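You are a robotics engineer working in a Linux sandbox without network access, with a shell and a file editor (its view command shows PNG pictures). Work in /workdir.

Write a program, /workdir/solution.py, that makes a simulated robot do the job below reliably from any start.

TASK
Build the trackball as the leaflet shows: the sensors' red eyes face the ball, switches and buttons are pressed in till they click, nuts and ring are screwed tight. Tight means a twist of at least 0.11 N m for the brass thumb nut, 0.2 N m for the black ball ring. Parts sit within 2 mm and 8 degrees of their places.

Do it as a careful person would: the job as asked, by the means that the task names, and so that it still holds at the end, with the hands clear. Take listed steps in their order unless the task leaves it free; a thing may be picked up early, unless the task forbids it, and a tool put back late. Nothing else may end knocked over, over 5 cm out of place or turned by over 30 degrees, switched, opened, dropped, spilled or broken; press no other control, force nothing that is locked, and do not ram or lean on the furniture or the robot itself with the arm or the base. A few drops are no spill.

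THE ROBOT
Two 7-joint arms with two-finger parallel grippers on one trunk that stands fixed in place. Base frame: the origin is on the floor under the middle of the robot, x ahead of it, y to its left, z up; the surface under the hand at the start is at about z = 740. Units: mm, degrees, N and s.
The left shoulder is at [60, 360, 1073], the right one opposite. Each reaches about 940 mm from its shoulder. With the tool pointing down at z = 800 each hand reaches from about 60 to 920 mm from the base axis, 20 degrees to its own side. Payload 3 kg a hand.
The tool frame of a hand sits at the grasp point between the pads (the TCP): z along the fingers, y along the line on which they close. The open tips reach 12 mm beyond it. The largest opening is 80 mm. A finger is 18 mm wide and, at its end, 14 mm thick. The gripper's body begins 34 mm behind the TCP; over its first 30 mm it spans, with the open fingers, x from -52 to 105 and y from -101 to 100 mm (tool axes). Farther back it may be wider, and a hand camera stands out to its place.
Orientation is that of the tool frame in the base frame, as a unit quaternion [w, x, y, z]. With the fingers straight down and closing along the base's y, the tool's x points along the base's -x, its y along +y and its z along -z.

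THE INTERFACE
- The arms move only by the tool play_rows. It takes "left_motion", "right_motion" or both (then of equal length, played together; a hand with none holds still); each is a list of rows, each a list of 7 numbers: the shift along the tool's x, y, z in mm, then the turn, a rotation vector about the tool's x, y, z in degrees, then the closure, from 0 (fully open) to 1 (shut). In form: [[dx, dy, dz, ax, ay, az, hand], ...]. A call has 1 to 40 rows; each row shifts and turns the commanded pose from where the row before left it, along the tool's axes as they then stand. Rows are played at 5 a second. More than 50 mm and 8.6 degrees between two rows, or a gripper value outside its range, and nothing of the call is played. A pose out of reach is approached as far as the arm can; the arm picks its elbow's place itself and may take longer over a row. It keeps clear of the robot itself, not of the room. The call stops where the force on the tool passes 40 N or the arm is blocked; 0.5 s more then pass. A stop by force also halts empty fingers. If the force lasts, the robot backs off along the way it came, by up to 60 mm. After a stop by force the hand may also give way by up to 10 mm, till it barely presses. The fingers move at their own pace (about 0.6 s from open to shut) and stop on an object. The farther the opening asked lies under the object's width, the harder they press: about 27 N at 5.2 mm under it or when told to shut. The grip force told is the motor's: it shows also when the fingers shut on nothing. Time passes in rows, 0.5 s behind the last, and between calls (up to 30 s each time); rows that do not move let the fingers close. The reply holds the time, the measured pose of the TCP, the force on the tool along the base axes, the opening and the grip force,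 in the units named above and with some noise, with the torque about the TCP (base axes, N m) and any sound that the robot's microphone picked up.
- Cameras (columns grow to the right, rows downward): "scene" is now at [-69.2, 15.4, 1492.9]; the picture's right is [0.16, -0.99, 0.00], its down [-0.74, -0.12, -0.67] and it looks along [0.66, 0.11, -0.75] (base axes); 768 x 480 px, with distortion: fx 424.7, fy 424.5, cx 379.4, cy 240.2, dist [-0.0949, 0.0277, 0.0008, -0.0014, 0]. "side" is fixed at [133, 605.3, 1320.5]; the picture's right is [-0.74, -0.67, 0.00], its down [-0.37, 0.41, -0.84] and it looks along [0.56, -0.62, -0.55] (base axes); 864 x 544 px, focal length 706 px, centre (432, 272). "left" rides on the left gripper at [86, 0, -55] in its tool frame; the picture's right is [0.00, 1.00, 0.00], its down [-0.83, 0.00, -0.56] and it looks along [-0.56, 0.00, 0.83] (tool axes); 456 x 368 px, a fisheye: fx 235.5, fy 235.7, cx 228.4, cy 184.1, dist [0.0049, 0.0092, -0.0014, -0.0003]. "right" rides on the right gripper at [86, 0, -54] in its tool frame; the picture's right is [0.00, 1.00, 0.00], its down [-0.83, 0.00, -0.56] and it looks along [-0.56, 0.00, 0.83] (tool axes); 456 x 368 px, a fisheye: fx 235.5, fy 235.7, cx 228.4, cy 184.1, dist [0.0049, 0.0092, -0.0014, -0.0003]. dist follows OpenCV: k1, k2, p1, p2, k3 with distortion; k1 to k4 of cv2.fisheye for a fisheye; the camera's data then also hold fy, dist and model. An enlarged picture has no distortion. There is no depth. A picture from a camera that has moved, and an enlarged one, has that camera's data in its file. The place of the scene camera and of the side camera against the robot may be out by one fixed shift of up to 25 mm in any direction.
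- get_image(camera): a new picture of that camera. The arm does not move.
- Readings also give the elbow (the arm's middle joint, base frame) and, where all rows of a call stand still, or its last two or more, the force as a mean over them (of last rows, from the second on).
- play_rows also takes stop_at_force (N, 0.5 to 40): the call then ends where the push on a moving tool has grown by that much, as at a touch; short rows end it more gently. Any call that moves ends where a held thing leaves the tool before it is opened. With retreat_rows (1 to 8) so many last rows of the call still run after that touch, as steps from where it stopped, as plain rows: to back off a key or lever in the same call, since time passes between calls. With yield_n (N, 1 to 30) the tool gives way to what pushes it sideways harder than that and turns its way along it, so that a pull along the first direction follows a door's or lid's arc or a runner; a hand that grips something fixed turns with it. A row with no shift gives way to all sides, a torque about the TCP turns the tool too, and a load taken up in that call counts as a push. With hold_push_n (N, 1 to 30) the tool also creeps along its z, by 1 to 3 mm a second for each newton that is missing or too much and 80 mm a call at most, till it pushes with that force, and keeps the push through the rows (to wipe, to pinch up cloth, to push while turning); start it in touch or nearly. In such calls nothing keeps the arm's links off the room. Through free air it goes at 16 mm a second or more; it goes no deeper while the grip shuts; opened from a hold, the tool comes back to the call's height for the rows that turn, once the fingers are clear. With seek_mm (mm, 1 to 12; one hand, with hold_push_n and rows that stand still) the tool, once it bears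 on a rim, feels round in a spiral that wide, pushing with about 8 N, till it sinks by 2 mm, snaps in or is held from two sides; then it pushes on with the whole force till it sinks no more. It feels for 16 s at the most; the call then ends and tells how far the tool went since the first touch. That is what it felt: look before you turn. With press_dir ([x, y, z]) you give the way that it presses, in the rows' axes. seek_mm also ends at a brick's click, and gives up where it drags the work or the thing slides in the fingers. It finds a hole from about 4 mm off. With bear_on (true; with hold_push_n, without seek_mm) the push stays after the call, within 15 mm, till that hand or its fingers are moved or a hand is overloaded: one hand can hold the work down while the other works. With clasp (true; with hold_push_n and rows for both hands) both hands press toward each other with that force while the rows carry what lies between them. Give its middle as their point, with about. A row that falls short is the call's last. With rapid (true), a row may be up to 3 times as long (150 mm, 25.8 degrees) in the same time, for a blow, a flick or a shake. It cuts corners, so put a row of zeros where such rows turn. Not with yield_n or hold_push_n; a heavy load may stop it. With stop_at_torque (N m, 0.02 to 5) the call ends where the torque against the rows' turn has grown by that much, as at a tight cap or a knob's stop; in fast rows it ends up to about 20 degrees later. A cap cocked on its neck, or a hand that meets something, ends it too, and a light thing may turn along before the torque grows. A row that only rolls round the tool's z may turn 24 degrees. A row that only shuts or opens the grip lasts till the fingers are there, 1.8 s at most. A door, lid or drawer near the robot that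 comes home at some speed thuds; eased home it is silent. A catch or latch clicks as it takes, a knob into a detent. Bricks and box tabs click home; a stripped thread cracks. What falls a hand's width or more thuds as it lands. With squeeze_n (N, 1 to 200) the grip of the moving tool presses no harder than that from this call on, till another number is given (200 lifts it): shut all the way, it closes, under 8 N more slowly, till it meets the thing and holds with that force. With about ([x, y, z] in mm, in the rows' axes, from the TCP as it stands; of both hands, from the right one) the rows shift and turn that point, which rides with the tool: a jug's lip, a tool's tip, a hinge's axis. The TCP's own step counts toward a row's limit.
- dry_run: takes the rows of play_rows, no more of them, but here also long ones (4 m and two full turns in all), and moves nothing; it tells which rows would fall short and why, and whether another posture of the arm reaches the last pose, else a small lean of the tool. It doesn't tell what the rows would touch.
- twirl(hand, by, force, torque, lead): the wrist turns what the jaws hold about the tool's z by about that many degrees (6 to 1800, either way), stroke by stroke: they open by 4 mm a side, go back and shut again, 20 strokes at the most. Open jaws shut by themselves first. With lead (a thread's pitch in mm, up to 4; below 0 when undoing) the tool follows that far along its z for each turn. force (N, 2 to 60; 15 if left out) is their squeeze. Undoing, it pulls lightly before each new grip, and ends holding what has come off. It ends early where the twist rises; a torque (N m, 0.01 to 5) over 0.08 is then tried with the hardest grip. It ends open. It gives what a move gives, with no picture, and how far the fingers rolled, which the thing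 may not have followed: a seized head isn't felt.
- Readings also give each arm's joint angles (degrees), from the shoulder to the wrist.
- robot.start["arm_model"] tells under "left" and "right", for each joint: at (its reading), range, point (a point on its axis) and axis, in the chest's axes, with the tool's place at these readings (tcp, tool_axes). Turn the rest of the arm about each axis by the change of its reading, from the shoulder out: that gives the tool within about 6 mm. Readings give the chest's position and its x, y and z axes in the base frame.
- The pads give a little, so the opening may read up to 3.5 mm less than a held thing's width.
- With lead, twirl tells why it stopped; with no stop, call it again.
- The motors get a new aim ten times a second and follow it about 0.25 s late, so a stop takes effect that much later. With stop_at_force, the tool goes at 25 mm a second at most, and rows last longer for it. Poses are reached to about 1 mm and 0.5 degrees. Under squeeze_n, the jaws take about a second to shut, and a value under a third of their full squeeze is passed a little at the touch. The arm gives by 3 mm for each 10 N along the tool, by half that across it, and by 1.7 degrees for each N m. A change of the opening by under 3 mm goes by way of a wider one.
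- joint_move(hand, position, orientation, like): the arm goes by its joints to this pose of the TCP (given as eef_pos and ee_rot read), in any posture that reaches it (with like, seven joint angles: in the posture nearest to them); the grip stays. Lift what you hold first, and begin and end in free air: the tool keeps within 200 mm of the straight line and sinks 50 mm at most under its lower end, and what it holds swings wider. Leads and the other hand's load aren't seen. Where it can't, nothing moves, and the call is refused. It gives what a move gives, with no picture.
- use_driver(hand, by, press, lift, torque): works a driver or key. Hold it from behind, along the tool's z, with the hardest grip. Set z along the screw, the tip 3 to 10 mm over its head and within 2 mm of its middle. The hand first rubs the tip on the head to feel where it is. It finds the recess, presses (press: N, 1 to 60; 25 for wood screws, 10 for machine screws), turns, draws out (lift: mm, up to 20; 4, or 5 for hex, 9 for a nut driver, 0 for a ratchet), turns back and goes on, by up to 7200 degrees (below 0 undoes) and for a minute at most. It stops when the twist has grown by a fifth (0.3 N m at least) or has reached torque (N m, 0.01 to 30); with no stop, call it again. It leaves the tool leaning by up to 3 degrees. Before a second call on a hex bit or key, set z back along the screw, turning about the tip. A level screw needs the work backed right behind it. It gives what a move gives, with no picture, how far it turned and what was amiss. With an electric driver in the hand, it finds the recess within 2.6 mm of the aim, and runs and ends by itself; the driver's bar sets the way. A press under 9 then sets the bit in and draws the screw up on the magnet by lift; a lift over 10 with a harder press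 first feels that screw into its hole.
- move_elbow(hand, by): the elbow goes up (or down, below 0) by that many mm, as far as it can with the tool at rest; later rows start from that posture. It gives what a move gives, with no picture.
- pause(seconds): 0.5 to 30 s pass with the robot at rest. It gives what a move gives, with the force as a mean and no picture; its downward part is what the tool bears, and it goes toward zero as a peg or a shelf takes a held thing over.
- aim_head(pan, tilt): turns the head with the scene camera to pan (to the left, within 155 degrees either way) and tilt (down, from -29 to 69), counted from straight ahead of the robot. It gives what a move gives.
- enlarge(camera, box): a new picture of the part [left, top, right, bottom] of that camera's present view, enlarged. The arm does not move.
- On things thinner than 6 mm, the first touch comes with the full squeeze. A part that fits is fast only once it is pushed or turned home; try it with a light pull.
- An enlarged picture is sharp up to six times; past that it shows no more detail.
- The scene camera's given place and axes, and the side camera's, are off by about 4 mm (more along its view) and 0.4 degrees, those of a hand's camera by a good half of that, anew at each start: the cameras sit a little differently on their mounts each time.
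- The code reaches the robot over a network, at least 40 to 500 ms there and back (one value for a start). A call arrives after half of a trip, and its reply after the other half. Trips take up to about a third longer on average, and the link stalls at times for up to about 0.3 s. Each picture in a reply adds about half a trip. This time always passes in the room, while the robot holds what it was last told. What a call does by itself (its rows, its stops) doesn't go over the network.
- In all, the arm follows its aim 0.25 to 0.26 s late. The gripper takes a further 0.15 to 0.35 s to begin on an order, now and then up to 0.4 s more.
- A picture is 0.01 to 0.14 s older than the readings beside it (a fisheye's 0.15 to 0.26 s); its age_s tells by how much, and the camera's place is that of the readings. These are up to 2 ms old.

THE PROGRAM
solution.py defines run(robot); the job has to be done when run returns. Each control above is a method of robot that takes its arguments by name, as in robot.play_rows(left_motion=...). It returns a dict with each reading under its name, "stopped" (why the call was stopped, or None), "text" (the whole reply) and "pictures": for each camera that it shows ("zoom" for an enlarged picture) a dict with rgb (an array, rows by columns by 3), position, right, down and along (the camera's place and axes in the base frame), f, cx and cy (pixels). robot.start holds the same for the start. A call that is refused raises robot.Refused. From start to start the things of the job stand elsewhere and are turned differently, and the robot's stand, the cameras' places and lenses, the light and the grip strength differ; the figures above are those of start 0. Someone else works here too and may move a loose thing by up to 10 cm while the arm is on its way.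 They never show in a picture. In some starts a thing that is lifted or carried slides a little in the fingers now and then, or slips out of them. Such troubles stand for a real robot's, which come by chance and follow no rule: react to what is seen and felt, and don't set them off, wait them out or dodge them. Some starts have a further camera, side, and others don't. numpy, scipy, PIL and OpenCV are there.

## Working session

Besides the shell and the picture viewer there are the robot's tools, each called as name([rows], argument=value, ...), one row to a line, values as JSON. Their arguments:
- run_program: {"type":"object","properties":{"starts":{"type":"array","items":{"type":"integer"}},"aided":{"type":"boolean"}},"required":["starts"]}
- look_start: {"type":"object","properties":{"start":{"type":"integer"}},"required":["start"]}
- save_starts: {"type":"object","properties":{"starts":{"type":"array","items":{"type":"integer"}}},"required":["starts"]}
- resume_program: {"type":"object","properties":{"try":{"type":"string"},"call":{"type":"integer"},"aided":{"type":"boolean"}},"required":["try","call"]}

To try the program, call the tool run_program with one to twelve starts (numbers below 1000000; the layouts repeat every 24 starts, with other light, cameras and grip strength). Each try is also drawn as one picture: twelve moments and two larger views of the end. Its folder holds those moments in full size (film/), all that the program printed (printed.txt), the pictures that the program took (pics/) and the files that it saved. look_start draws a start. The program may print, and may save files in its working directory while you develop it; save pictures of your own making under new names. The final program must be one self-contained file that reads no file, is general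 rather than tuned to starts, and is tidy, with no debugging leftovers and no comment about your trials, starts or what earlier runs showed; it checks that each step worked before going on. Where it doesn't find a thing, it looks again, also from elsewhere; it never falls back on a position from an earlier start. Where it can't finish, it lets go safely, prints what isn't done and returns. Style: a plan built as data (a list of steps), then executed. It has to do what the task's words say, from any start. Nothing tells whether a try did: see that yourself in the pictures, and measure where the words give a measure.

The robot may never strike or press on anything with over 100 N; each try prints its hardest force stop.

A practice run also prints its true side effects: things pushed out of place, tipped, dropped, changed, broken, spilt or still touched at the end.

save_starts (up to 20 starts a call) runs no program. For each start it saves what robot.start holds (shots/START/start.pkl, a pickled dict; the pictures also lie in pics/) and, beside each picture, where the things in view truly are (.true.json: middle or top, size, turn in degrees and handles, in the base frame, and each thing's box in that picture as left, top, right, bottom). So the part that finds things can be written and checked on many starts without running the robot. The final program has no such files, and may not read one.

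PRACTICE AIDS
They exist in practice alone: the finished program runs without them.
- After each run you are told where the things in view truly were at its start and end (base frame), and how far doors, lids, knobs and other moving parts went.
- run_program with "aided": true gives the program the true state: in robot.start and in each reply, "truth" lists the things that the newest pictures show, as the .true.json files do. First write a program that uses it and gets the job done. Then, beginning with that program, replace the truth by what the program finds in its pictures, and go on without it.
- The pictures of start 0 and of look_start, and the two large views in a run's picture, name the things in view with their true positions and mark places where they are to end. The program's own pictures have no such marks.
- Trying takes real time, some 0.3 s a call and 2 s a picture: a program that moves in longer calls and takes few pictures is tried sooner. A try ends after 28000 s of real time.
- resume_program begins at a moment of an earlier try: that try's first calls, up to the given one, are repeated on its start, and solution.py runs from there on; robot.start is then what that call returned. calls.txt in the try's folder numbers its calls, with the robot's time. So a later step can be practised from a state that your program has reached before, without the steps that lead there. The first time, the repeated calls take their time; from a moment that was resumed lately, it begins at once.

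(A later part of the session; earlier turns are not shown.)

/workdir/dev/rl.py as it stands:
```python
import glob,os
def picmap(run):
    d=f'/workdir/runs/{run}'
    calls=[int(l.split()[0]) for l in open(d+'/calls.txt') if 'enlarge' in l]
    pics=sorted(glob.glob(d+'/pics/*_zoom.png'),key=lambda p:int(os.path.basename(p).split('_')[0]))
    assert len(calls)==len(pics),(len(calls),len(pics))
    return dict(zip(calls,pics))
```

run_program(starts=[84,85,86,87,88,89,90,91,92,93,94,95], aided=true)

```text
start 84: the program ran to its end; ended at 1842 s after 893 calls; force stops 0; side effects: none; picture: runs/029_start84/film.png
truly, at the start (base frame, mm): steel roller middle [618.0, 38.0, 759.0], turned -90.0 degrees; steel roller middle [666.0, 38.0, 759.0], turned -90.0 degrees; steel roller middle [714.0, 38.0, 759.0], turned -90.0 degrees; blue sensor middle [584.0, 4.0, 757.0], turned -124.0 degrees; blue sensor middle [816.0, 114.0, 751.0], turned 155.0 degrees; grey scroll wheel middle [782.0, 38.0, 763.0], turned -90.0 degrees; trackball cover middle [645.0, -240.0, 762.0], turned -5.0 degrees; yellow ball middle [823.0, 140.0, 769.0], turned 44.0 degrees; teal click switch middle [520.0, 29.0, 749.0], turned -38.0 degrees; teal click switch middle [546.0, -55.0, 749.0], turned -113.0 degrees; brass thumb nut middle [840.0, -50.0, 756.0], turned -50.0 degrees; brass thumb nut middle [562.0, -153.0, 749.0], turned -27.0 degrees; brass thumb nut middle [850.0, -143.0, 756.0], turned 154.0 degrees; black ball ring middle [810.0, -266.0, 752.0], turned -90.0 degrees; red button middle [463.0, 142.0, 749.0], turned 50.0 degrees; red button middle [623.0, 226.0, 749.0], turned 103.0 degrees
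truly, at the end (base frame, mm): steel roller middle [699.0, -99.0, 769.0], turned -30.0 degrees; steel roller middle [699.0, -63.0, 769.0], turned -150.0 degrees; steel roller middle [731.0, -81.0, 769.0], turned -90.0 degrees; blue sensor middle [728.0, -49.0, 769.0], turned -30.0 degrees; blue sensor middle [727.0, -113.0, 769.0], turned -151.0 degrees; grey scroll wheel middle [650.0, -81.0, 776.0], turned -90.0 degrees; trackball cover middle [684.0, -80.0, 774.0], turned -90.0 degrees; yellow ball middle [710.0, -81.0, 786.0], turned 61.0 degrees; teal click switch middle [650.0, -50.0, 768.0], turned -91.0 degrees; teal click switch middle [649.0, -110.0, 768.0], turned -91.0 degrees; brass thumb nut middle [750.0, -43.0, 794.0], turned 103.0 degrees; brass thumb nut middle [617.0, -80.0, 794.0], turned 79.0 degrees; brass thumb nut middle [749.0, -119.0, 794.0], turned 24.0 degrees; black ball ring middle [710.0, -81.0, 790.0], turned -114.0 degrees; red button middle [650.0, -50.0, 786.0], turned 58.0 degrees; red button middle [650.0, -110.0, 786.0], turned 109.0 degrees
t63 roller 1: injected drop
t529 sensor 2: the right hand was stopped: stopped in row 19 (right hand): the held thing left the tool; the commanded pose is now the measured one
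t771 switch 2: injected drop
t920 thumb nut 1: injected drop
t1414 thumb nut 3: injected drop
t1842 The trackball is built.

start 85: the program ran to its end; ended at 1660 s after 796 calls; force stops 0; side effects: none; picture: runs/029_start85/film.png
truly, at the start (base frame, mm): steel roller middle [568.0, 188.0, 759.0], turned -90.0 degrees; steel roller middle [616.0, 188.0, 759.0], turned -90.0 degrees; steel roller middle [664.0, 188.0, 759.0], turned -90.0 degrees; blue sensor middle [733.0, -44.0, 757.0], turned 100.0 degrees; blue sensor middle [731.0, -4.0, 757.0], turned -120.0 degrees; grey scroll wheel middle [732.0, 188.0, 763.0], turned -90.0 degrees; trackball cover middle [558.0, -110.0, 762.0], turned 61.0 degrees; yellow ball middle [497.0, 335.0, 762.0], turned -170.0 degrees; teal click switch middle [649.0, 319.0, 755.0], turned -131.0 degrees; teal click switch middle [657.0, 375.0, 749.0], turned 67.0 degrees; brass thumb nut middle [758.0, 69.0, 756.0], turned -2.0 degrees; brass thumb nut middle [682.0, -16.0, 756.0], turned 23.0 degrees; brass thumb nut middle [779.0, 31.0, 756.0], turned 16.0 degrees; black ball ring middle [761.0, -131.0, 752.0], turned -143.0 degrees; red button middle [513.0, 170.0, 753.0], turned 95.0 degrees; red button middle [475.0, 230.0, 749.0], turned -126.0 degrees
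truly, at the end (base frame, mm): steel roller middle [645.0, 50.0, 769.0], turned 148.0 degrees; steel roller middle [647.0, 87.0, 769.0], turned -152.0 degrees; steel roller middle [677.0, 68.0, 769.0], turned -92.0 degrees; blue sensor middle [676.0, 99.0, 769.0], turned -32.0 degrees; blue sensor middle [674.0, 35.0, 769.0], turned -152.0 degrees; grey scroll wheel middle [596.0, 71.0, 776.0], turned -93.0 degrees; trackball cover middle [630.0, 70.0, 774.0], turned -92.0 degrees; yellow ball middle [656.0, 68.0, 786.0], turned 173.0 degrees; teal click switch middle [597.0, 100.0, 768.0], turned -93.0 degrees; teal click switch middle [595.0, 40.0, 768.0], turned -93.0 degrees; brass thumb nut middle [698.0, 105.0, 794.0], turned 57.0 degrees; brass thumb nut middle [563.0, 71.0, 794.0], turned 134.0 degrees; brass thumb nut middle [695.0, 29.0, 794.0], turned -129.0 degrees; black ball ring middle [656.0, 69.0, 790.0], turned -168.0 degrees; red button middle [597.0, 101.0, 786.0], turned 157.0 degrees; red button middle [595.0, 41.0, 786.0], turned -124.0 degrees
t140 roller 3: the left hand was stopped: stopped in row 11 (left hand): the held thing left the tool; the commanded pose is now the measured one
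t305 sensor 1: injected drop
t357 sensor 1: the sensor sticks on the chassis
t770 thumb nut 1: injected drop
t1660 The trackball is built.

start 86: the program ran to its end; ended at 776 s after 442 calls; force stops 0; side effects: none; picture: runs/029_start86/film.png
truly, at the start (base frame, mm): steel roller middle [618.0, 88.0, 759.0], turned -90.0 degrees; steel roller middle [666.0, 88.0, 759.0], turned -90.0 degrees; steel roller middle [714.0, 88.0, 759.0], turned -90.0 degrees; blue sensor middle [587.0, 81.0, 757.0], turned -5.0 degrees; blue sensor middle [680.0, 211.0, 757.0], turned -60.0 degrees; grey scroll wheel middle [782.0, 88.0, 763.0], turned -90.0 degrees; trackball cover middle [603.0, -197.0, 762.0], turned 111.0 degrees; yellow ball middle [829.0, -13.0, 769.0], turned -140.0 degrees; teal click switch middle [494.0, 216.0, 749.0], turned -58.0 degrees; teal click switch middle [758.0, 125.0, 755.0], turned 6.0 degrees; brass thumb nut middle [833.0, 77.0, 756.0], turned -25.0 degrees; brass thumb nut middle [692.0, 131.0, 756.0], turned 125.0 degrees; brass thumb nut middle [828.0, -167.0, 756.0], turned -19.0 degrees; black ball ring middle [821.0, -257.0, 752.0], turned -109.0 degrees; red button middle [480.0, -41.0, 749.0], turned -121.0 degrees; red button middle [584.0, 314.0, 749.0], turned -3.0 degrees
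truly, at the end (base frame, mm): steel roller middle [698.0, -47.0, 769.0], turned 150.0 degrees; steel roller middle [699.0, -12.0, 769.0], turned -150.0 degrees; steel roller middle [730.0, -30.0, 769.0], turned -90.0 degrees; blue sensor middle [728.0, 2.0, 769.0], turned -30.0 degrees; blue sensor middle [727.0, -62.0, 769.0], turned -150.0 degrees; grey scroll wheel middle [649.0, -30.0, 776.0], turned -90.0 degrees; trackball cover middle [671.0, -24.0, 798.0], turned -156.0 degrees; yellow ball middle [829.0, -13.0, 769.0], turned -140.0 degrees; teal click switch middle [649.0, -60.0, 768.0], turned -91.0 degrees; teal click switch middle [649.0, 0.0, 768.0], turned -90.0 degrees; brass thumb nut middle [833.0, 77.0, 756.0], turned -25.0 degrees; brass thumb nut middle [692.0, 131.0, 756.0], turned 125.0 degrees; brass thumb nut middle [828.0, -167.0, 756.0], turned -19.0 degrees; black ball ring middle [821.0, -257.0, 752.0], turned -109.0 degrees; red button middle [480.0, -41.0, 749.0], turned -121.0 degrees; red button middle [584.0, 314.0, 749.0], turned -3.0 degrees
t278 sensor 2: injected drop
t422 switch 1: injected drop
t592 cover: injected drop
t604 cover: the board and the chassis are not both to be seen
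t622 cover: the board and the chassis are not both to be seen
t644 cover: the board and the chassis are not both to be seen
t666 cover: the board and the chassis are not both to be seen
t689 cover: the board and the chassis are not both to be seen
t710 cover: the board and the chassis are not both to be seen
t729 cover: the board and the chassis are not both to be seen
t748 cover: the board and the chassis are not both to be seen
t776 Not done: cover, thumb nut 1, thumb nut 2, thumb nut 3, ball, ball ring, button 1, button 2, look over the trackball

start 87: the program ran to its end; ended at 1866 s after 913 calls; force stops 0; side effects: none; picture: runs/029_start87/film.png
truly, at the start (base frame, mm): steel roller middle [618.0, 138.0, 759.0], turned -90.0 degrees; steel roller middle [666.0, 138.0, 759.0], turned -90.0 degrees; steel roller middle [714.0, 138.0, 759.0], turned -90.0 degrees; blue sensor middle [841.0, 245.0, 757.0], turned 5.0 degrees; blue sensor middle [601.0, 256.0, 757.0], turned 5.0 degrees; grey scroll wheel middle [782.0, 138.0, 763.0], turned -90.0 degrees; trackball cover middle [631.0, -142.0, 762.0], turned 154.0 degrees; yellow ball middle [823.0, 83.0, 769.0], turned 136.0 degrees; teal click switch middle [564.0, 316.0, 745.0], turned 27.0 degrees; teal click switch middle [712.0, 268.0, 755.0], turned -62.0 degrees; brass thumb nut middle [772.0, -197.0, 756.0], turned -35.0 degrees; brass thumb nut middle [558.0, -5.0, 749.0], turned 165.0 degrees; brass thumb nut middle [732.0, -218.0, 756.0], turned -90.0 degrees; black ball ring middle [772.0, -120.0, 752.0], turned 147.0 degrees; red button middle [785.0, 320.0, 749.0], turned 126.0 degrees; red button middle [487.0, 205.0, 749.0], turned 91.0 degrees
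truly, at the end (base frame, mm): steel roller middle [698.0, 4.0, 769.0], turned -30.0 degrees; steel roller middle [698.0, 40.0, 769.0], turned -150.0 degrees; steel roller middle [730.0, 22.0, 769.0], turned -90.0 degrees; blue sensor middle [728.0, 54.0, 769.0], turned -30.0 degrees; blue sensor middle [727.0, -10.0, 769.0], turned -150.0 degrees; grey scroll wheel middle [649.0, 22.0, 776.0], turned -91.0 degrees; trackball cover middle [682.0, 22.0, 774.0], turned -90.0 degrees; yellow ball middle [709.0, 22.0, 786.0], turned -134.0 degrees; teal click switch middle [649.0, -8.0, 768.0], turned -91.0 degrees; teal click switch middle [649.0, 52.0, 768.0], turned -91.0 degrees; brass thumb nut middle [749.0, 60.0, 794.0], turned 158.0 degrees; brass thumb nut middle [616.0, 22.0, 794.0], turned 26.0 degrees; brass thumb nut middle [749.0, -16.0, 794.0], turned 15.0 degrees; black ball ring middle [708.0, 21.0, 790.0], turned 52.0 degrees; red button middle [648.0, -8.0, 786.0], turned -25.0 degrees; red button middle [649.0, 52.0, 786.0], turned 107.0 degrees
t203 sensor 1: injected drop
t386 switch 1: injected drop
t540 switch 2: injected drop
t697 cover: injected drop
t794 cover: no loose cover is to be seen
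t1625 ball ring: injected drop
t1866 The trackball is built.

start 88: the program ran to its end; ended at 1739 s after 874 calls; force stops 0; side effects: none; picture: runs/029_start88/film.png
truly, at the start (base frame, mm): steel roller middle [568.0, 138.0, 759.0], turned -90.0 degrees; steel roller middle [616.0, 138.0, 759.0], turned -90.0 degrees; steel roller middle [664.0, 138.0, 759.0], turned -90.0 degrees; blue sensor middle [799.0, 166.0, 757.0], turned 33.0 degrees; blue sensor middle [795.0, -74.0, 757.0], turned 170.0 degrees; grey scroll wheel middle [732.0, 138.0, 763.0], turned -90.0 degrees; trackball cover middle [618.0, -130.0, 762.0], turned -90.0 degrees; yellow ball middle [535.0, 254.0, 769.0], turned -82.0 degrees; teal click switch middle [594.0, 316.0, 749.0], turned -88.0 degrees; teal click switch middle [767.0, 5.0, 755.0], turned 55.0 degrees; brass thumb nut middle [732.0, 174.0, 756.0], turned 10.0 degrees; brass thumb nut middle [602.0, -226.0, 756.0], turned 178.0 degrees; brass thumb nut middle [508.0, -29.0, 749.0], turned 155.0 degrees; black ball ring middle [760.0, -166.0, 752.0], turned -90.0 degrees; red button middle [705.0, 272.0, 756.0], turned -179.0 degrees; red button middle [499.0, 96.0, 749.0], turned 97.0 degrees
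truly, at the end (base frame, mm): steel roller middle [647.0, 3.0, 769.0], turned -30.0 degrees; steel roller middle [647.0, 39.0, 769.0], turned -150.0 degrees; steel roller middle [678.0, 21.0, 769.0], turned -90.0 degrees; blue sensor middle [676.0, -10.0, 769.0], turned -150.0 degrees; blue sensor middle [676.0, 53.0, 769.0], turned -29.0 degrees; grey scroll wheel middle [597.0, 20.0, 776.0], turned -90.0 degrees; trackball cover middle [631.0, 22.0, 774.0], turned -90.0 degrees; yellow ball middle [657.0, 21.0, 786.0], turned -96.0 degrees; teal click switch middle [597.0, -9.0, 768.0], turned 90.0 degrees; teal click switch middle [597.0, 51.0, 768.0], turned -90.0 degrees; brass thumb nut middle [697.0, 59.0, 794.0], turned -131.0 degrees; brass thumb nut middle [697.0, -17.0, 794.0], turned 39.0 degrees; brass thumb nut middle [564.0, 21.0, 794.0], turned -76.0 degrees; black ball ring middle [657.0, 22.0, 790.0], turned 74.0 degrees; red button middle [597.0, -8.0, 786.0], turned 72.0 degrees; red button middle [597.0, 52.0, 786.0], turned 149.0 degrees
t285 sensor 1: injected drop
t654 cover: the cover is no longer where it was
t918 thumb nut 2: injected drop
t1143 thumb nut 2: the chassis is not where it was
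t1457 ball ring: injected drop
t1739 The trackball is built.

start 89: the program ran to its end; ended at 870 s after 428 calls; force stops 0; side effects: none; picture: runs/029_start89/film.png
truly, at the start (base frame, mm): steel roller middle [568.0, 88.0, 759.0], turned -90.0 degrees; steel roller middle [616.0, 88.0, 759.0], turned -90.0 degrees; steel roller middle [664.0, 88.0, 759.0], turned -90.0 degrees; blue sensor middle [687.0, 206.0, 757.0], turned -136.0 degrees; blue sensor middle [781.0, -138.0, 757.0], turned 103.0 degrees; grey scroll wheel middle [732.0, 88.0, 763.0], turned -90.0 degrees; trackball cover middle [618.0, -180.0, 762.0], turned -90.0 degrees; yellow ball middle [534.0, 172.0, 769.0], turned 43.0 degrees; teal click switch middle [512.0, -169.0, 752.0], turned -142.0 degrees; teal click switch middle [801.0, 6.0, 755.0], turned 87.0 degrees; brass thumb nut middle [775.0, 85.0, 756.0], turned 78.0 degrees; brass thumb nut middle [488.0, -84.0, 749.0], turned -18.0 degrees; brass thumb nut middle [661.0, -281.0, 756.0], turned -96.0 degrees; black ball ring middle [746.0, -259.0, 752.0], turned -5.0 degrees; red button middle [464.0, -51.0, 749.0], turned 65.0 degrees; red button middle [470.0, 292.0, 749.0], turned 154.0 degrees
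truly, at the end (base frame, mm): steel roller middle [430.0, 69.0, 747.0], turned 144.0 degrees; steel roller middle [649.0, -12.0, 769.0], turned -150.0 degrees; steel roller middle [680.0, -29.0, 769.0], turned -90.0 degrees; blue sensor middle [687.0, 206.0, 757.0], turned -136.0 degrees; blue sensor middle [781.0, -138.0, 757.0], turned 103.0 degrees; grey scroll wheel middle [732.0, 88.0, 763.0], turned -90.0 degrees; trackball cover middle [618.0, -180.0, 762.0], turned -90.0 degrees; yellow ball middle [534.0, 172.0, 769.0], turned 43.0 degrees; teal click switch middle [512.0, -169.0, 752.0], turned -142.0 degrees; teal click switch middle [801.0, 6.0, 755.0], turned 87.0 degrees; brass thumb nut middle [775.0, 85.0, 756.0], turned 78.0 degrees; brass thumb nut middle [488.0, -84.0, 749.0], turned -18.0 degrees; brass thumb nut middle [661.0, -281.0, 756.0], turned -96.0 degrees; black ball ring middle [746.0, -259.0, 752.0], turned -5.0 degrees; red button middle [464.0, -51.0, 749.0], turned 65.0 degrees; red button middle [470.0, 292.0, 749.0], turned 154.0 degrees
t96 roller 2: injected drop
t197 roller 3: injected drop
t284 roller 3: a roller is not where it was seen
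t368 roller 3: no loose roller is to be seen
t457 roller 3: no loose roller is to be seen
t544 roller 3: no loose roller is to be seen
t603 roller 3: there is no room to grip the roller
t693 roller 3: no loose roller is to be seen
t773 roller 3: no loose roller is to be seen
t862 roller 3: no loose roller is to be seen
t870 Not done: roller 3, sensor 1, sensor 2, scroll wheel, switch 1, switch 2, look over the inside, cover, thumb nut 1, thumb nut 2, thumb nut 3, ball, ball ring, button 1, button 2, look over the trackball

start 90: the program ran to its end; ended at 1464 s after 751 calls; force stops 0; side effects: none; picture: runs/029_start90/film.png
truly, at the start (base frame, mm): steel roller middle [568.0, 238.0, 759.0], turned -90.0 degrees; steel roller middle [616.0, 238.0, 759.0], turned -90.0 degrees; steel roller middle [664.0, 238.0, 759.0], turned -90.0 degrees; blue sensor middle [662.0, 459.0, 750.0], turned 69.0 degrees; blue sensor middle [788.0, 251.0, 757.0], turned -24.0 degrees; grey scroll wheel middle [732.0, 238.0, 763.0], turned -90.0 degrees; trackball cover middle [565.0, -26.0, 762.0], turned 95.0 degrees; yellow ball middle [489.0, 243.0, 762.0], turned -9.0 degrees; teal click switch middle [752.0, 446.0, 749.0], turned -93.0 degrees; teal click switch middle [566.0, 379.0, 755.0], turned -65.0 degrees; brass thumb nut middle [765.0, 90.0, 756.0], turned -76.0 degrees; brass thumb nut middle [496.0, 100.0, 749.0], turned 73.0 degrees; brass thumb nut middle [658.0, -130.0, 756.0], turned -25.0 degrees; black ball ring middle [733.0, -32.0, 752.0], turned -18.0 degrees; red button middle [767.0, 191.0, 756.0], turned -44.0 degrees; red button middle [513.0, 410.0, 749.0], turned 11.0 degrees
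truly, at the end (base frame, mm): steel roller middle [647.0, 102.0, 769.0], turned -29.0 degrees; steel roller middle [647.0, 138.0, 769.0], turned -149.0 degrees; steel roller middle [679.0, 120.0, 769.0], turned -89.0 degrees; blue sensor middle [677.0, 89.0, 769.0], turned -149.0 degrees; blue sensor middle [676.0, 153.0, 769.0], turned -29.0 degrees; grey scroll wheel middle [598.0, 119.0, 776.0], turned -90.0 degrees; trackball cover middle [632.0, 119.0, 774.0], turned -89.0 degrees; yellow ball middle [658.0, 120.0, 786.0], turned -25.0 degrees; teal click switch middle [598.0, 90.0, 768.0], turned 90.0 degrees; teal click switch middle [597.0, 150.0, 768.0], turned 91.0 degrees; brass thumb nut middle [697.0, 159.0, 794.0], turned -11.0 degrees; brass thumb nut middle [565.0, 119.0, 794.0], turned 106.0 degrees; brass thumb nut middle [698.0, 83.0, 794.0], turned -152.0 degrees; black ball ring middle [658.0, 120.0, 790.0], turned 30.0 degrees; red button middle [597.0, 149.0, 786.0], turned -26.0 degrees; red button middle [598.0, 89.0, 786.0], turned -37.0 degrees
t54 roller 1: injected drop
t324 sensor 2: injected drop
t521 switch 1: injected drop
t1464 The trackball is built.

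start 91: the program ran to its end; ended at 1607 s after 722 calls; force stops 0; side effects: none; picture: runs/029_start91/film.png
truly, at the start (base frame, mm): steel roller middle [568.0, 38.0, 759.0], turned -90.0 degrees; steel roller middle [616.0, 38.0, 759.0], turned -90.0 degrees; steel roller middle [664.0, 38.0, 759.0], turned -90.0 degrees; blue sensor middle [597.0, 182.0, 757.0], turned 4.0 degrees; blue sensor middle [733.0, -212.0, 757.0], turned 124.0 degrees; grey scroll wheel middle [732.0, 38.0, 763.0], turned -90.0 degrees; trackball cover middle [585.0, -239.0, 762.0], turned 176.0 degrees; yellow ball middle [684.0, 83.0, 769.0], turned -95.0 degrees; teal click switch middle [785.0, 69.0, 755.0], turned 69.0 degrees; teal click switch middle [688.0, 177.0, 755.0], turned 29.0 degrees; brass thumb nut middle [512.0, 65.0, 749.0], turned -77.0 degrees; brass thumb nut middle [784.0, -187.0, 756.0], turned 28.0 degrees; brass thumb nut middle [678.0, -328.0, 756.0], turned -57.0 degrees; black ball ring middle [759.0, -284.0, 752.0], turned -52.0 degrees; red button middle [495.0, 197.0, 749.0], turned 20.0 degrees; red button middle [468.0, 71.0, 749.0], turned 73.0 degrees
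truly, at the end (base frame, mm): steel roller middle [648.0, -97.0, 769.0], turned -30.0 degrees; steel roller middle [649.0, -61.0, 769.0], turned -150.0 degrees; steel roller middle [680.0, -79.0, 769.0], turned -90.0 degrees; blue sensor middle [678.0, -47.0, 769.0], turned -30.0 degrees; blue sensor middle [678.0, -111.0, 769.0], turned -150.0 degrees; grey scroll wheel middle [599.0, -79.0, 776.0], turned -91.0 degrees; trackball cover middle [633.0, -80.0, 774.0], turned -90.0 degrees; yellow ball middle [659.0, -79.0, 786.0], turned -108.0 degrees; teal click switch middle [599.0, -49.0, 768.0], turned -90.0 degrees; teal click switch middle [599.0, -109.0, 768.0], turned -90.0 degrees; brass thumb nut middle [566.0, -79.0, 794.0], turned -29.0 degrees; brass thumb nut middle [699.0, -41.0, 794.0], turned -142.0 degrees; brass thumb nut middle [699.0, -117.0, 794.0], turned 177.0 degrees; black ball ring middle [659.0, -80.0, 790.0], turned -73.0 degrees; red button middle [599.0, -110.0, 786.0], turned -56.0 degrees; red button middle [599.0, -50.0, 786.0], turned 127.0 degrees
t268 sensor 1: injected drop
t441 scroll wheel: injected drop
t1606 The trackball is built.

start 92: the program ran to its end; ended at 2034 s after 982 calls; force stops 0; side effects: none; picture: runs/029_start92/film.png
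truly, at the start (base frame, mm): steel roller middle [568.0, 188.0, 759.0], turned -90.0 degrees; steel roller middle [616.0, 188.0, 759.0], turned -90.0 degrees; steel roller middle [664.0, 188.0, 759.0], turned -90.0 degrees; blue sensor middle [806.0, -173.0, 757.0], turned 60.0 degrees; blue sensor middle [498.0, 149.0, 749.0], turned 177.0 degrees; grey scroll wheel middle [732.0, 188.0, 763.0], turned -90.0 degrees; trackball cover middle [531.0, -83.0, 762.0], turned 168.0 degrees; yellow ball middle [504.0, 350.0, 762.0], turned -54.0 degrees; teal click switch middle [782.0, 188.0, 755.0], turned -62.0 degrees; teal click switch middle [526.0, 273.0, 755.0], turned 111.0 degrees; brass thumb nut middle [627.0, -90.0, 756.0], turned 22.0 degrees; brass thumb nut middle [734.0, -40.0, 756.0], turned -120.0 degrees; brass thumb nut middle [777.0, -40.0, 756.0], turned -35.0 degrees; black ball ring middle [681.0, -119.0, 752.0], turned 89.0 degrees; red button middle [504.0, 100.0, 749.0], turned 34.0 degrees; red button middle [713.0, 338.0, 759.0], turned -170.0 degrees
truly, at the end (base frame, mm): steel roller middle [646.0, 54.0, 769.0], turned 150.0 degrees; steel roller middle [646.0, 90.0, 769.0], turned -150.0 degrees; steel roller middle [678.0, 73.0, 769.0], turned -90.0 degrees; blue sensor middle [675.0, 40.0, 769.0], turned -150.0 degrees; blue sensor middle [675.0, 104.0, 769.0], turned -30.0 degrees; grey scroll wheel middle [597.0, 72.0, 776.0], turned -90.0 degrees; trackball cover middle [630.0, 72.0, 774.0], turned -90.0 degrees; yellow ball middle [657.0, 72.0, 786.0], turned -84.0 degrees; teal click switch middle [597.0, 42.0, 768.0], turned -90.0 degrees; teal click switch middle [597.0, 102.0, 768.0], turned 90.0 degrees; brass thumb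 nut middle [564.0, 72.0, 794.0], turned -98.0 degrees; brass thumb nut middle [697.0, 110.0, 794.0], turned 112.0 degrees; brass thumb nut middle [697.0, 34.0, 794.0], turned -173.0 degrees; black ball ring middle [656.0, 72.0, 790.0], turned 173.0 degrees; red button middle [596.0, 101.0, 786.0], turned 69.0 degrees; red button middle [596.0, 41.0, 786.0], turned 102.0 degrees
t236 sensor 1: injected drop
t336 sensor 2: injected drop
t402 sensor 2: the hand met something 3 mm above the sensor
t454 sensor 2: the hand met something 3 mm above the sensor
t613 switch 1: injected drop
t1149 switch 2: injected drop
t1310 thumb nut 1: it stopped 2.3 mm short of its seat
t2033 The trackball is built.

start 93: the program ran to its end; ended at 1794 s after 895 calls; force stops 0; side effects: none; picture: runs/029_start93/film.png
truly, at the start (base frame, mm): steel roller middle [618.0, 88.0, 759.0], turned -90.0 degrees; steel roller middle [666.0, 88.0, 759.0], turned -90.0 degrees; steel roller middle [714.0, 88.0, 759.0], turned -90.0 degrees; blue sensor middle [830.0, -26.0, 757.0], turned -139.0 degrees; blue sensor middle [534.0, -3.0, 750.0], turned 3.0 degrees; grey scroll wheel middle [782.0, 88.0, 763.0], turned -90.0 degrees; trackball cover middle [668.0, -180.0, 762.0], turned -90.0 degrees; yellow ball middle [770.0, 213.0, 769.0], turned -171.0 degrees; teal click switch middle [520.0, 88.0, 749.0], turned 132.0 degrees; teal click switch middle [562.0, 270.0, 749.0], turned 77.0 degrees; brass thumb nut middle [548.0, -59.0, 749.0], turned 36.0 degrees; brass thumb nut middle [791.0, -99.0, 756.0], turned -1.0 degrees; brass thumb nut middle [684.0, -274.0, 756.0], turned -114.0 degrees; black ball ring middle [828.0, -244.0, 752.0], turned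 82.0 degrees; red button middle [549.0, 222.0, 754.0], turned 91.0 degrees; red button middle [516.0, 214.0, 749.0], turned -26.0 degrees
truly, at the end (base frame, mm): steel roller middle [701.0, -45.0, 769.0], turned -31.0 degrees; steel roller middle [702.0, -8.0, 769.0], turned -151.0 degrees; steel roller middle [733.0, -27.0, 769.0], turned -91.0 degrees; blue sensor middle [730.0, -59.0, 769.0], turned -151.0 degrees; blue sensor middle [731.0, 5.0, 769.0], turned -31.0 degrees; grey scroll wheel middle [653.0, -26.0, 776.0], turned -91.0 degrees; trackball cover middle [687.0, -27.0, 774.0], turned -91.0 degrees; yellow ball middle [712.0, -27.0, 786.0], turned 174.0 degrees; teal click switch middle [653.0, 4.0, 768.0], turned 89.0 degrees; teal click switch middle [652.0, -56.0, 768.0], turned -91.0 degrees; brass thumb nut middle [619.0, -25.0, 794.0], turned 153.0 degrees; brass thumb nut middle [753.0, 10.0, 794.0], turned -139.0 degrees; brass thumb nut middle [752.0, -66.0, 794.0], turned 124.0 degrees; black ball ring middle [713.0, -28.0, 790.0], turned 107.0 degrees; red button middle [653.0, 3.0, 786.0], turned -21.0 degrees; red button middle [652.0, -57.0, 786.0], turned -123.0 degrees
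t136 roller 3: injected drop
t471 scroll wheel: injected drop
t683 switch 1: injected drop
t1463 ball ring: injected drop
t1794 The trackball is built.

start 94: the program ran to its end; ended at 1666 s after 840 calls; force stops 0; side effects: none; picture: runs/029_start94/film.png
truly, at the start (base frame, mm): steel roller middle [568.0, 38.0, 759.0], turned -90.0 degrees; steel roller middle [616.0, 38.0, 759.0], turned -90.0 degrees; steel roller middle [664.0, 38.0, 759.0], turned -90.0 degrees; blue sensor middle [516.0, 115.0, 748.0], turned 82.0 degrees; blue sensor middle [509.0, -206.0, 750.0], turned 57.0 degrees; grey scroll wheel middle [732.0, 38.0, 763.0], turned -90.0 degrees; trackball cover middle [618.0, -230.0, 762.0], turned -90.0 degrees; yellow ball middle [580.0, 159.0, 769.0], turned -104.0 degrees; teal click switch middle [797.0, 73.0, 755.0], turned 116.0 degrees; teal click switch middle [567.0, -4.0, 755.0], turned 78.0 degrees; brass thumb nut middle [675.0, 93.0, 756.0], turned 66.0 degrees; brass thumb nut middle [781.0, -1.0, 756.0], turned 129.0 degrees; brass thumb nut middle [563.0, -305.0, 756.0], turned -159.0 degrees; black ball ring middle [760.0, -266.0, 752.0], turned -90.0 degrees; red button middle [509.0, -43.0, 749.0], turned -126.0 degrees; red button middle [645.0, 259.0, 749.0], turned 37.0 degrees
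truly, at the end (base frame, mm): steel roller middle [648.0, -97.0, 769.0], turned -30.0 degrees; steel roller middle [648.0, -61.0, 769.0], turned -150.0 degrees; steel roller middle [680.0, -79.0, 769.0], turned -90.0 degrees; blue sensor middle [677.0, -111.0, 769.0], turned -150.0 degrees; blue sensor middle [677.0, -47.0, 769.0], turned -30.0 degrees; grey scroll wheel middle [598.0, -78.0, 776.0], turned -90.0 degrees; trackball cover middle [632.0, -78.0, 774.0], turned -90.0 degrees; yellow ball middle [658.0, -79.0, 786.0], turned -118.0 degrees; teal click switch middle [598.0, -109.0, 768.0], turned 89.0 degrees; teal click switch middle [599.0, -49.0, 768.0], turned -91.0 degrees; brass thumb nut middle [565.0, -79.0, 794.0], turned 151.0 degrees; brass thumb nut middle [699.0, -41.0, 794.0], turned -36.0 degrees; brass thumb nut middle [698.0, -117.0, 794.0], turned 108.0 degrees; black ball ring middle [658.0, -78.0, 790.0], turned -115.0 degrees; red button middle [598.0, -48.0, 786.0], turned -51.0 degrees; red button middle [598.0, -108.0, 786.0], turned -54.0 degrees
t51 roller 1: injected drop
t561 switch 1: injected drop
t1566 button 1: injected drop
t1666 The trackball is built.

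start 95: the program ran to its end; ended at 1531 s after 785 calls; force stops 0; side effects: none; picture: runs/029_start95/film.png
truly, at the start (base frame, mm): steel roller middle [618.0, 88.0, 759.0], turned -90.0 degrees; steel roller middle [666.0, 88.0, 759.0], turned -90.0 degrees; steel roller middle [714.0, 88.0, 759.0], turned -90.0 degrees; blue sensor middle [547.0, -40.0, 749.0], turned 171.0 degrees; blue sensor middle [638.0, -255.0, 757.0], turned 20.0 degrees; grey scroll wheel middle [782.0, 88.0, 763.0], turned -90.0 degrees; trackball cover middle [668.0, -180.0, 762.0], turned -90.0 degrees; yellow ball middle [811.0, -44.0, 769.0], turned 173.0 degrees; teal click switch middle [535.0, 226.0, 749.0], turned -107.0 degrees; teal click switch middle [858.0, 232.0, 755.0], turned -46.0 degrees; brass thumb nut middle [760.0, 148.0, 756.0], turned 55.0 degrees; brass thumb nut middle [578.0, -88.0, 756.0], turned -99.0 degrees; brass thumb nut middle [558.0, 51.0, 749.0], turned 58.0 degrees; black ball ring middle [810.0, -216.0, 752.0], turned -90.0 degrees; red button middle [587.0, 202.0, 756.0], turned -157.0 degrees; red button middle [801.0, 228.0, 756.0], turned 138.0 degrees
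truly, at the end (base frame, mm): steel roller middle [701.0, -46.0, 769.0], turned 151.0 degrees; steel roller middle [701.0, -9.0, 769.0], turned 30.0 degrees; steel roller middle [732.0, -27.0, 769.0], turned -89.0 degrees; blue sensor middle [730.0, 5.0, 769.0], turned -29.0 degrees; blue sensor middle [730.0, -60.0, 769.0], turned -149.0 degrees; grey scroll wheel middle [652.0, -28.0, 776.0], turned -90.0 degrees; trackball cover middle [686.0, -27.0, 774.0], turned -90.0 degrees; yellow ball middle [711.0, -27.0, 786.0], turned 113.0 degrees; teal click switch middle [651.0, 2.0, 768.0], turned -90.0 degrees; teal click switch middle [652.0, -58.0, 768.0], turned 90.0 degrees; brass thumb nut middle [751.0, 11.0, 794.0], turned 66.0 degrees; brass thumb nut middle [618.0, -28.0, 794.0], turned 31.0 degrees; brass thumb nut middle [752.0, -65.0, 794.0], turned 59.0 degrees; black ball ring middle [712.0, -27.0, 790.0], turned -114.0 degrees; red button middle [651.0, 3.0, 786.0], turned -178.0 degrees; red button middle [652.0, -57.0, 786.0], turned 118.0 degrees
t423 switch 2: the left hand was stopped: stopped in row 12 (left hand): the held thing left the tool; the commanded pose is now the measured one
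t661 cover: injected drop
t700 cover: the cover is no longer where it was
t1531 The trackball is built.
```

```bash
cd /workdir/dev; cat tr.sh; grep -n "DROP\|MISS\|seen\|stock\|recognise\|Setback\|roller" /workdir/runs/029_start89/trace.txt | cut -c1-200 | sed -n 1,120p
```

```text
#!/bin/bash
# tr.sh run start from to
f=/workdir/runs/$1_start$2/trace.txt; [ -f $f ] || f=/workdir/runs/$1_start$2/printed.txt
sed -E "s/ ?(left|right) joints allow a turn about the tool's z of: \[[^]]*\]//; s/\| stops so far[^|]*//" $f | grep -vE '^t[0-9]' | grep -vE '\{\} \[.*w [0-9.]+ *$' | grep -vE "squeeze_n': 200\} \[.*w [0-9.]+ *$" | awk -v a=${3:-0} -v b=${4:-99999} '{n=substr($1,2)+0; if(n>=a&&n<=b)print}' | cut -c1-${5:-210}
1:[12 t5] stock True [631.71 -28.93 759.4    0.     0.     0.21] [('cover', 617, -178, 0.94), ('ball', 532, 172, 0.98), ('ring', 745, -259, 0.52), ('button', 468, 293, 0.94), ('button', 462, -50, 0.85
2:[12 t5] == fit roller 1
3:[17 t33]   recognise roller 2 q0.93 [664.26  88.3  758.35] tilt 0
19:[38 t60]   sits roller 1 True q0.85 69 [ 0.18 -0.31  0.   -0.05 -0.   -0.08]
20:[38 t60] == fit roller 2
21:[42 t68]   recognise roller 2 q0.93 [616.04  87.96 758.32] tilt 0
22:[46 t76]   recognise roller 2 q0.92 [568.13  88.29 758.24] tilt 0
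28:[58 t96] DROP roller speed 16 row 4 at [630.1   44.51 808.08]
29:[59 t96] !! roller 2: injected drop
30:[59 t96] == recover roller 2
31:[71 t109] stock True [632.07 -29.58 759.4    0.     0.     0.29] [('cover', 617, -180, 0.97), ('ball', 532, 171, 0.98), ('ring', 745, -260, 0.65), ('button', 468, 292, 0.94), ('button', 462, -50, 0
32:[71 t109] seen roller [568.0, 88.0, 759.0] tilt 11
33:[71 t109] MISS roller [628.0, 50.0, 754.0] tilt 11
34:[71 t109] == fit roller 2
35:[76 t130]   recognise roller 2 q0.16 [622.42  25.6  754.26] tilt 55
36:[80 t138]   recognise roller 2 q0.91 [627.91  49.85 753.67] tilt 0
51:[100 t166]   sits roller 2 True q0.86 69 [ 0.16 -0.22  0.05  0.04 -0.06  0.05]
52:[100 t166] == fit roller 3
53:[104 t174]   recognise roller 2 q0.91 [568.29  88.61 758.19] tilt 0
59:[116 t197] DROP roller speed 40 row 17 at [644.28 -40.24 811.43]
60:[117 t197] !! roller 3: injected drop
61:[117 t197] == recover roller 3
62:[129 t212] stock True [631.66 -29.96 759.39   0.     0.     0.32] [('cover', 617, -180, 0.95), ('ball', 532, 171, 0.98), ('ring', 743, -259, 0.6), ('button', 468, 292, 0.94), ('button', 462, -51, 0
63:[129 t212] seen roller [643.0, -42.0, 771.0] tilt 33
64:[129 t212] == fit roller 3
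65:[134 t234]   recognise roller 2 q0.78 [643.36 -41.72 771.07] tilt 22
66:[136 t238]   recognise roller 3 q0.81 [643.44 -41.75 771.04] tilt 21
76:[156 t280]   recognise roller 2 q0.61 [429.9   68.56 746.27] tilt 0
77:[158 t284]   recognise roller 3 q0.57 [429.96  68.7  746.39] tilt 0
78:[158 t284] !! roller 3: a roller is not where it was seen
79:[158 t284] == recover roller 3
80:[170 t294] stock True [632.24 -30.02 759.39   0.     0.     0.31] [('cover', 618, -180, 0.94), ('ball', 534, 173, 0.97), ('ring', 747, -257, 0.95), ('button', 463, -51, 0.93), ('button', 468, 293, 
81:[170 t294] MISS roller [430.0, 69.0, 747.0] tilt 52
82:[170 t294] == fit roller 3
83:[175 t315]   recognise roller 2 q0.25 [ 519.4  -168.56  750.67] tilt 19
84:[179 t323]   recognise roller 2 q0.62 [429.74  68.97 746.5 ] tilt 0
85:[181 t327]   recognise roller 3 q0.57 [429.92  68.67 746.46] tilt 0
86:[186 t338]   recognise roller 2 q0.22 [ 527.   -204.93  749.5 ] tilt 35
87:[190 t346]   recognise roller 2 q0.19 [ 518.15 -192.9   742.8 ] tilt 30
88:[195 t359]   recognise roller 2 q0.15 [538.52 155.6  754.83] tilt 77
89:[199 t368]   recognise roller 2 q0.24 [ 532.23 -149.52  767.09] tilt 0
90:[199 t368] !! roller 3: no loose roller is to be seen
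91:[199 t368] == recover roller 3
92:[209 t378] stock True [632.03 -29.69 759.39   0.     0.     0.32] [('cover', 617, -179, 0.95), ('ball', 532, 168, 0.84), ('ring', 743, -260, 0.63), ('button', 468, 291, 0.9), ('button', 467, -54, 0
93:[209 t378] MISS roller [430.0, 69.0, 747.0] tilt 52
94:[209 t378] == fit roller 3
95:[214 t402]   recognise roller 2 q0.17 [515.07  75.9  760.2 ] tilt 1
96:[219 t414]   recognise roller 2 q0.18 [ 675.17 -230.22  759.56] tilt 1
97:[223 t422]   recognise roller 2 q0.19 [ 585.22 -229.51  761.21] tilt 6
98:[227 t431]   recognise roller 2 q0.43 [599.19  -0.05 761.57] tilt 7
99:[229 t435]   recognise roller 3 q0.51 [599.48   3.23 758.14] tilt 16
100:[233 t444]   recognise roller 2 q0.40 [599.21 -54.68 762.09] tilt 8
101:[235 t448]   recognise roller 3 q0.40 [602.89 -51.97 754.5 ] tilt 17
102:[239 t457]   recognise roller 2 q0.12 [ 639.41 -239.81  761.5 ] tilt 36
103:[239 t457] !! roller 3: no loose roller is to be seen
104:[239 t457] == recover roller 3
105:[249 t465] stock True [631.3  -29.28 759.39   0.     0.     0.21] [('cover', 616, -180, 0.96), ('ball', 533, 172, 0.98), ('ring', 743, -258, 0.67), ('button', 468, 292, 0.95), ('button', 461, -50,
106:[249 t465] MISS roller [430.0, 69.0, 747.0] tilt 52
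107:[249 t465] == fit roller 3
108:[254 t489]   recognise roller 2 q0.21 [ 654.39 -285.07  768.54] tilt 60
109:[258 t498]   recognise roller 2 q0.35 [597.97 -51.74 771.4 ] tilt 19
110:[262 t506]   recognise roller 2 q0.24 [470.85 -53.68 735.54] tilt 21
112:[267 t515]   recognise roller 2 q0.40 [ 845.34 -233.9   751.97] tilt 37
114:[270 t519]   recognise roller 3 q0.32 [ 845.65 -234.38  750.97] tilt 13
115:[275 t531]   recognise roller 2 q0.34 [599.15 -32.41 771.73] tilt 31
116:[279 t539]   recognise roller 2 q0.36 [682.37 -75.6  748.1 ] tilt 6
117:[281 t544]   recognise roller 3 q0.30 [693.6  -76.3  752.46] tilt 15
118:[281 t544] !! roller 3: no loose roller is to be seen
119:[281 t544] == recover roller 3
120:[291 t552] stock True [632.49 -29.96 759.39   0.     0.     0.19] [('cover', 618, -180, 0.96), ('ball', 534, 173, 0.97), ('ring', 746, -256, 0.95), ('button', 463, -51, 0.93), ('button', 468, 293,
121:[291 t552] MISS roller [430.0, 69.0, 747.0] tilt 52
122:[291 t552] == fit roller 3
123:[296 t574]   recognise roller 2 q0.54 [599.66 -56.85 757.65] tilt 11
124:[298 t578]   recognise roller 3 q0.41 [599.21 -54.48 761.03] tilt 1
126:[303 t590]   recognise roller 2 q0.28 [ 827.41 -162.67  759.09] tilt 8
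127:[307 t599]   recognise roller 2 q0.50 [599.74  -3.16 756.46] tilt 13
128:[309 t603]   recognise roller 3 q0.60 [600.2   -2.97 758.35] tilt 13
130:[309 t603] !! roller 3: there is no room to grip the roller
131:[309 t603] == recover roller 3
132:[319 t615] stock True [632.21 -28.32 759.4    0.     0.     0.32] [('cover', 617, -178, 0.95), ('ball', 533, 168, 0.84), ('ring', 744, -259, 0.7), ('button', 469, 291, 0.9), ('button', 466, -52, 0
133:[319 t615] MISS roller [430.0, 69.0, 747.0] tilt 52
134:[319 t615] == fit roller 3
135:[324 t637]   recognise roller 2 q0.58 [599.51   2.61 757.81] tilt 16
136:[326 t641]   recognise roller 3 q0.42 [599.65   2.71 758.08] tilt 15
137:[330 t650]   recognise roller 2 q0.38 [599.58 -31.82 760.1 ] tilt 25
138:[332 t654]   recognise roller 3 q0.25 [598.94 -32.09 763.07] tilt 16
139:[336 t664]   recognise roller 2 q0.19 [ 593.51 -229.58  760.72] tilt 6
140:[340 t672]   recognise roller 2 q0.17 [ 655.71 -230.34  759.7 ] tilt 0
141:[344 t680]   recognise roller 2 q0.33 [674.46 -66.26 762.34] tilt 17
142:[349 t693]   recognise roller 2 q0.19 [860.28 322.06 761.39] tilt 63
143:[349 t693] !! roller 3: no loose roller is to be seen
144:[349 t693] == recover roller 3
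145:[361 t704] stock True [632.01 -29.11 759.4    0.     0.     0.2 ] [('cover', 617, -179, 0.96), ('ball', 532, 172, 0.98), ('ring', 744, -258, 0.58), ('button', 468, 293, 0.94), ('button', 462, -50,
146:[361 t704] MISS roller [430.0, 69.0, 747.0] tilt 52
147:[361 t704] == fit roller 3
149:[366 t728]   recognise roller 2 q0.81 [648.39 -12.22 770.  ] tilt 2
152:[372 t743]   recognise roller 2 q0.13 [ 915.31 -396.11  732.41] tilt 39
153:[377 t759]   recognise roller 2 q0.40 [674.82  -1.35 779.34] tilt 23
154:[379 t763]   recognise roller 3 q0.22 [680.28   1.14 766.23] tilt 17
155:[383 t773]   recognise roller 2 q0.28 [572.09 -73.23 743.23] tilt 82
156:[383 t773] !! roller 3: no loose roller is to be seen
157:[383 t773] == recover roller 3
159:[394 t784] stock True [632.46 -29.93 759.39   0.     0.     0.1 ] [('cover', 618, -180, 0.94), ('ball', 535, 174, 0.97), ('ring', 747, -256, 0.95), ('button', 463, -51, 0.92), ('button', 469, 293,
160:[394 t784] MISS roller [430.0, 69.0, 747.0] tilt 52
161:[394 t784] == fit roller 3
164:[400 t809]   recognise roller 2 q0.17 [ 816.2  -135.46  771.43] tilt 31
167:[404 t818]   recognise roller 2 q0.23 [669.55  72.2  750.44] tilt 5
170:[409 t828]   recognise roller 2 q0.40 [658.3  -76.49 748.54] tilt 11
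172:[411 t832]   recognise roller 3 q0.39 [659.1  -74.19 746.37] tilt 19
175:[416 t843]   recognise roller 2 q0.26 [574.28  72.93 749.52] tilt 3
177:[420 t851]   recognise roller 2 q0.33 [621.19  72.17 750.22] tilt 1
180:[425 t862]   recognise roller 2 q0.16 [ 525.65 -143.4   751.17] tilt 9
181:[425 t862] !! roller 3: no loose roller is to be seen
182:[428 t870] !! Not done: roller 3, sensor 1, sensor 2, scroll wheel, switch 1, switch 2, look over the inside, cover, thumb nut 1, thumb nut 2, thumb nut 3, ball, ball ring, button 1, button 2, loo
```

```bash
cd /workdir/dev; grep -n "" /workdir/runs/029_start86/trace.txt | tail -60 | cut -c1-200; cat rp.py
```

```text
188:[319 t534]      l {'stop_at_force': 6} [494.1, 216.2, 792.1] F [-0.6, -0.1, 1.4] Tz -0.03 w 26.1 
189:[321 t535]      l {'stop_at_force': 6} [494.4, 215.9, 777.2] F [0.4, -0.6, 0.1] Tz -0.04 w 26.1 
190:[322 t538]      l {'stop_at_force': 6} [494.8, 215.8, 759.2] F [0.0, -0.3, 0.4] Tz -0.03 w 26.1 
191:[325 t540]   load True q0.96 [ 0.74 -0.03 10.74] w 9.2 tilt 1.6
192:[327 t545]      l {'stop_at_force': 6} [649.3, -60.7, 819.6] F [0.2, 0.3, -0.8] Tz -0.04 w 9.2 
193:[328 t545]   load True q0.95 [ 0.81 -0.02 10.67] w 9.2 tilt 0.3
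194:[329 t545]   chassis q0.83 441 [682.78 -29.76 759.19   0.05  -0.03   0.02]
195:[329 t545]   goal [648.86 -60.31 778.24] tilt 1.6 off [ 0.44 -0.39 41.36]
196:[331 t548]      l {'stop_at_force': 6} [649.2, -60.2, 789.5] F [-0.2, 0.7, 0.3] Tz -0.02 w 9.2 
197:[332 t548]   load True q0.73 [ 0.92 -0.05 10.59] w 9.2 tilt 0.3
198:[333 t548]   chassis q0.88 409 [683.07 -29.67 759.12   0.05  -0.01   0.01]
199:[333 t548]   goal [649.18 -60.24 778.09] tilt 2.0 off [ 0.02  0.04 11.41]
200:[334 t551]      l {'stop_at_force': 5} [649.3, -60.2, 780.5] F [-0.2, 1.1, -0.7] Tz 0.03 w 9.2 stopped in row 7 (left hand): the force 
201:[335 t553]      l {'stop_at_force': 12} [649.1, -59.7, 778.3] F [0.4, 1.2, -0.6] Tz 0.04 w 9.2 heard: snap | stopped in row 5 (left hand): the force 
202:[338 t556]   chassis q0.92 492 [682.44 -29.58 758.98   0.1    0.     0.19]
203:[338 t556]   sits switch 2 True q0.89 51 [ 0.01  0.1   0.27  0.82 -0.01  0.12]
204:[338 t556] == inspect look over the inside
205:[340 t559]   chassis q0.80 554 [682.96 -29.99 759.66  -0.01  -0.     0.09]
206:[340 t559]   sits roller 1 True q0.78 45 [ 0.68 -0.16  0.17 -0.01  0.   -0.05]
207:[340 t559]   sits roller 2 True q0.56 55 [ 0.62 -0.52  0.43 -0.02  0.04 -0.  ]
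208:[340 t559]   sits roller 3 True q0.72 39 [-0.18 -0.27  0.09  0.04  0.07 -0.71]
209:[340 t559]   sits sensor 1 True q0.88 28 [ 0.71 -0.2   0.28 -0.23  0.15 -0.69]
210:[340 t559]   sits sensor 2 True q0.89 34 [ 0.17 -1.12  0.65  0.02  0.04 -0.34]
211:[340 t559]   sits scroll wheel True q0.88 48 [ 0.12 -0.05  0.19  0.54 -0.    0.12]
212:[340 t559]   sits switch 1 True q0.77 26 [-0.22 -0.12 -0.01  0.57  0.39  0.2 ]
213:[340 t559]   sits switch 2 True q0.77 22 [-0.15 -0.29  0.08  0.59 -0.11 -0.86]
214:[340 t559] == fit cover
215:[345 t570]   recognise cover 2 q0.90 [ 602.24 -196.4   772.7 ] tilt 0
216:[346 t570]   grasp right c3 [ 565.07 -172.4   777.64] tilt0 wind-44 w30 op46 direct True
217:[348 t577]      r {'stop_at_force': 6} [565.5, -172.9, 809.8] F [0.1, 0.5, -1.5] Tz -0.02 w 45.5 
218:[350 t578]      r {'stop_at_force': 6} [565.1, -172.7, 795.4] F [0.0, -0.3, -0.1] Tz 0.01 w 45.5 
219:[351 t581]      r {'stop_at_force': 6} [565.3, -172.5, 778.0] F [-0.6, -0.7, 0.6] Tz 0.0 w 45.5 
220:[354 t584]   load True q0.71 [-25.78 -35.87   3.79] w 29.5 tilt 0.0
221:[357 t592] DROP cover speed 16 row 13 at [667.82 -37.42 828.05]
222:[358 t592] !! cover: injected drop
223:[358 t592] == recover cover
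224:[370 t604] stock False
225:[370 t604] !! cover: the board and the chassis are not both to be seen
226:[370 t604] == recover cover
227:[380 t622] stock False
228:[380 t622] !! cover: the board and the chassis are not both to be seen
229:[380 t622] == recover cover
230:[390 t644] stock False
231:[390 t644] !! cover: the board and the chassis are not both to be seen
232:[390 t644] == recover cover
233:[400 t666] stock False
234:[400 t666] !! cover: the board and the chassis are not both to be seen
235:[400 t666] == recover cover
236:[410 t689] stock False
237:[410 t689] !! cover: the board and the chassis are not both to be seen
238:[410 t689] == recover cover
239:[420 t710] stock False
240:[420 t710] !! cover: the board and the chassis are not both to be seen
241:[420 t710] == recover cover
242:[430 t729] stock False
243:[430 t729] !! cover: the board and the chassis are not both to be seen
244:[430 t729] == recover cover
245:[440 t748] stock False
246:[440 t748] !! cover: the board and the chassis are not both to be seen
247:[442 t776] !! Not done: cover, thumb nut 1, thumb nut 2, thumb nut 3, ball, ball ring, button 1, button 2, look over the trackball
from tl import *
from rl import picmap
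class Run:
    def __init__(s,run):
        s.log,s.fits=pickle.load(open(f'/workdir/runs/{run}/log.pkl','rb')); s.pm=picmap(run)
    def state(s,n):
        while not (isinstance(s.log[n][2],dict) and 'left_eef_pos' in s.log[n][2]): n-=1
        return s.log[n][2]
    def tool(s,n,h):
        r=s.state(n); q=r[h+'_ee_rot']; return frame(Rotation.from_quat([*q[1:],q[0]]).as_matrix(),r[h+'_eef_pos'])
    def truth(s,n,name):
        return [t for t in s.log[n][2].get('truth',[]) if name in t['name']]
import json
def _J(p): j=json.load(open(p)); return {k:np.array(v) if isinstance(v,list) else v for k,v in j.items()}
def _pic(s,n): return cv2.imread(s.pm[n])[...,::-1].copy(), s.log[n][2]['pictures']['zoom']
def _mount(s,h):
    if not hasattr(s,'mnt'): s.mnt={}
    if h not in s.mnt:
        mount=inv(s.tool(0,h))@campose(s.log[0][2]['pictures'][h]); n=next(i for i,e in enumerate(s.log) if e[0]=='enlarge' and e[1]['camera']==h); rgb,j=_pic(s,n)
        fit=refine([View(rgb,mount,j['f'],(j['cx']-.5,j['cy']-.5))],gripper(s.width(n,h)).at(inv(mount)),mount,(2.5,2.5,5,.15,.15,.2),(6,4,3,2,1,.6,.6),axes=mount[:3,:3],spacing=4)
        s.mnt[h]=mount@inv(fit.pose)@mount
    return s.mnt[h]
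def _state_for(s,n,h):
    while n and not (isinstance(s.log[n][2],dict) and (h+'_motion' in s.log[n][1] and s.log[n][0]=='play_rows' or s.log[n][1].get('hand')==h)): n-=1
    return n
def _width(s,n,h): return float(np.clip(s.log[_state_for(s,n,h)][2][h+'_width'],0,80))
def _view(s,n):
    h=s.log[n][1]['camera']; rgb,j=_pic(s,n); tool=s.tool(_state_for(s,n,h),h)
    v=View(rgb,tool@_mount(s,h),j['f'],(j['cx']-.5,j['cy']-.5),[gripper(s.width(n,h)).plus([PALM]).at(tool)]); v.tool=tool; return v
def _mosaics(s,last):
    ns=[n for n in range(last,0,-1) if s.log[n][0]=='enlarge'][:10]
    return [mosaic([s.view(n) for n in sorted([n for n in ns if s.log[n][1]['camera']==h][:4])]) for h in ('left','right')]
Run.view,Run.width,Run.mosaics=_view,_width,_mosaics
```

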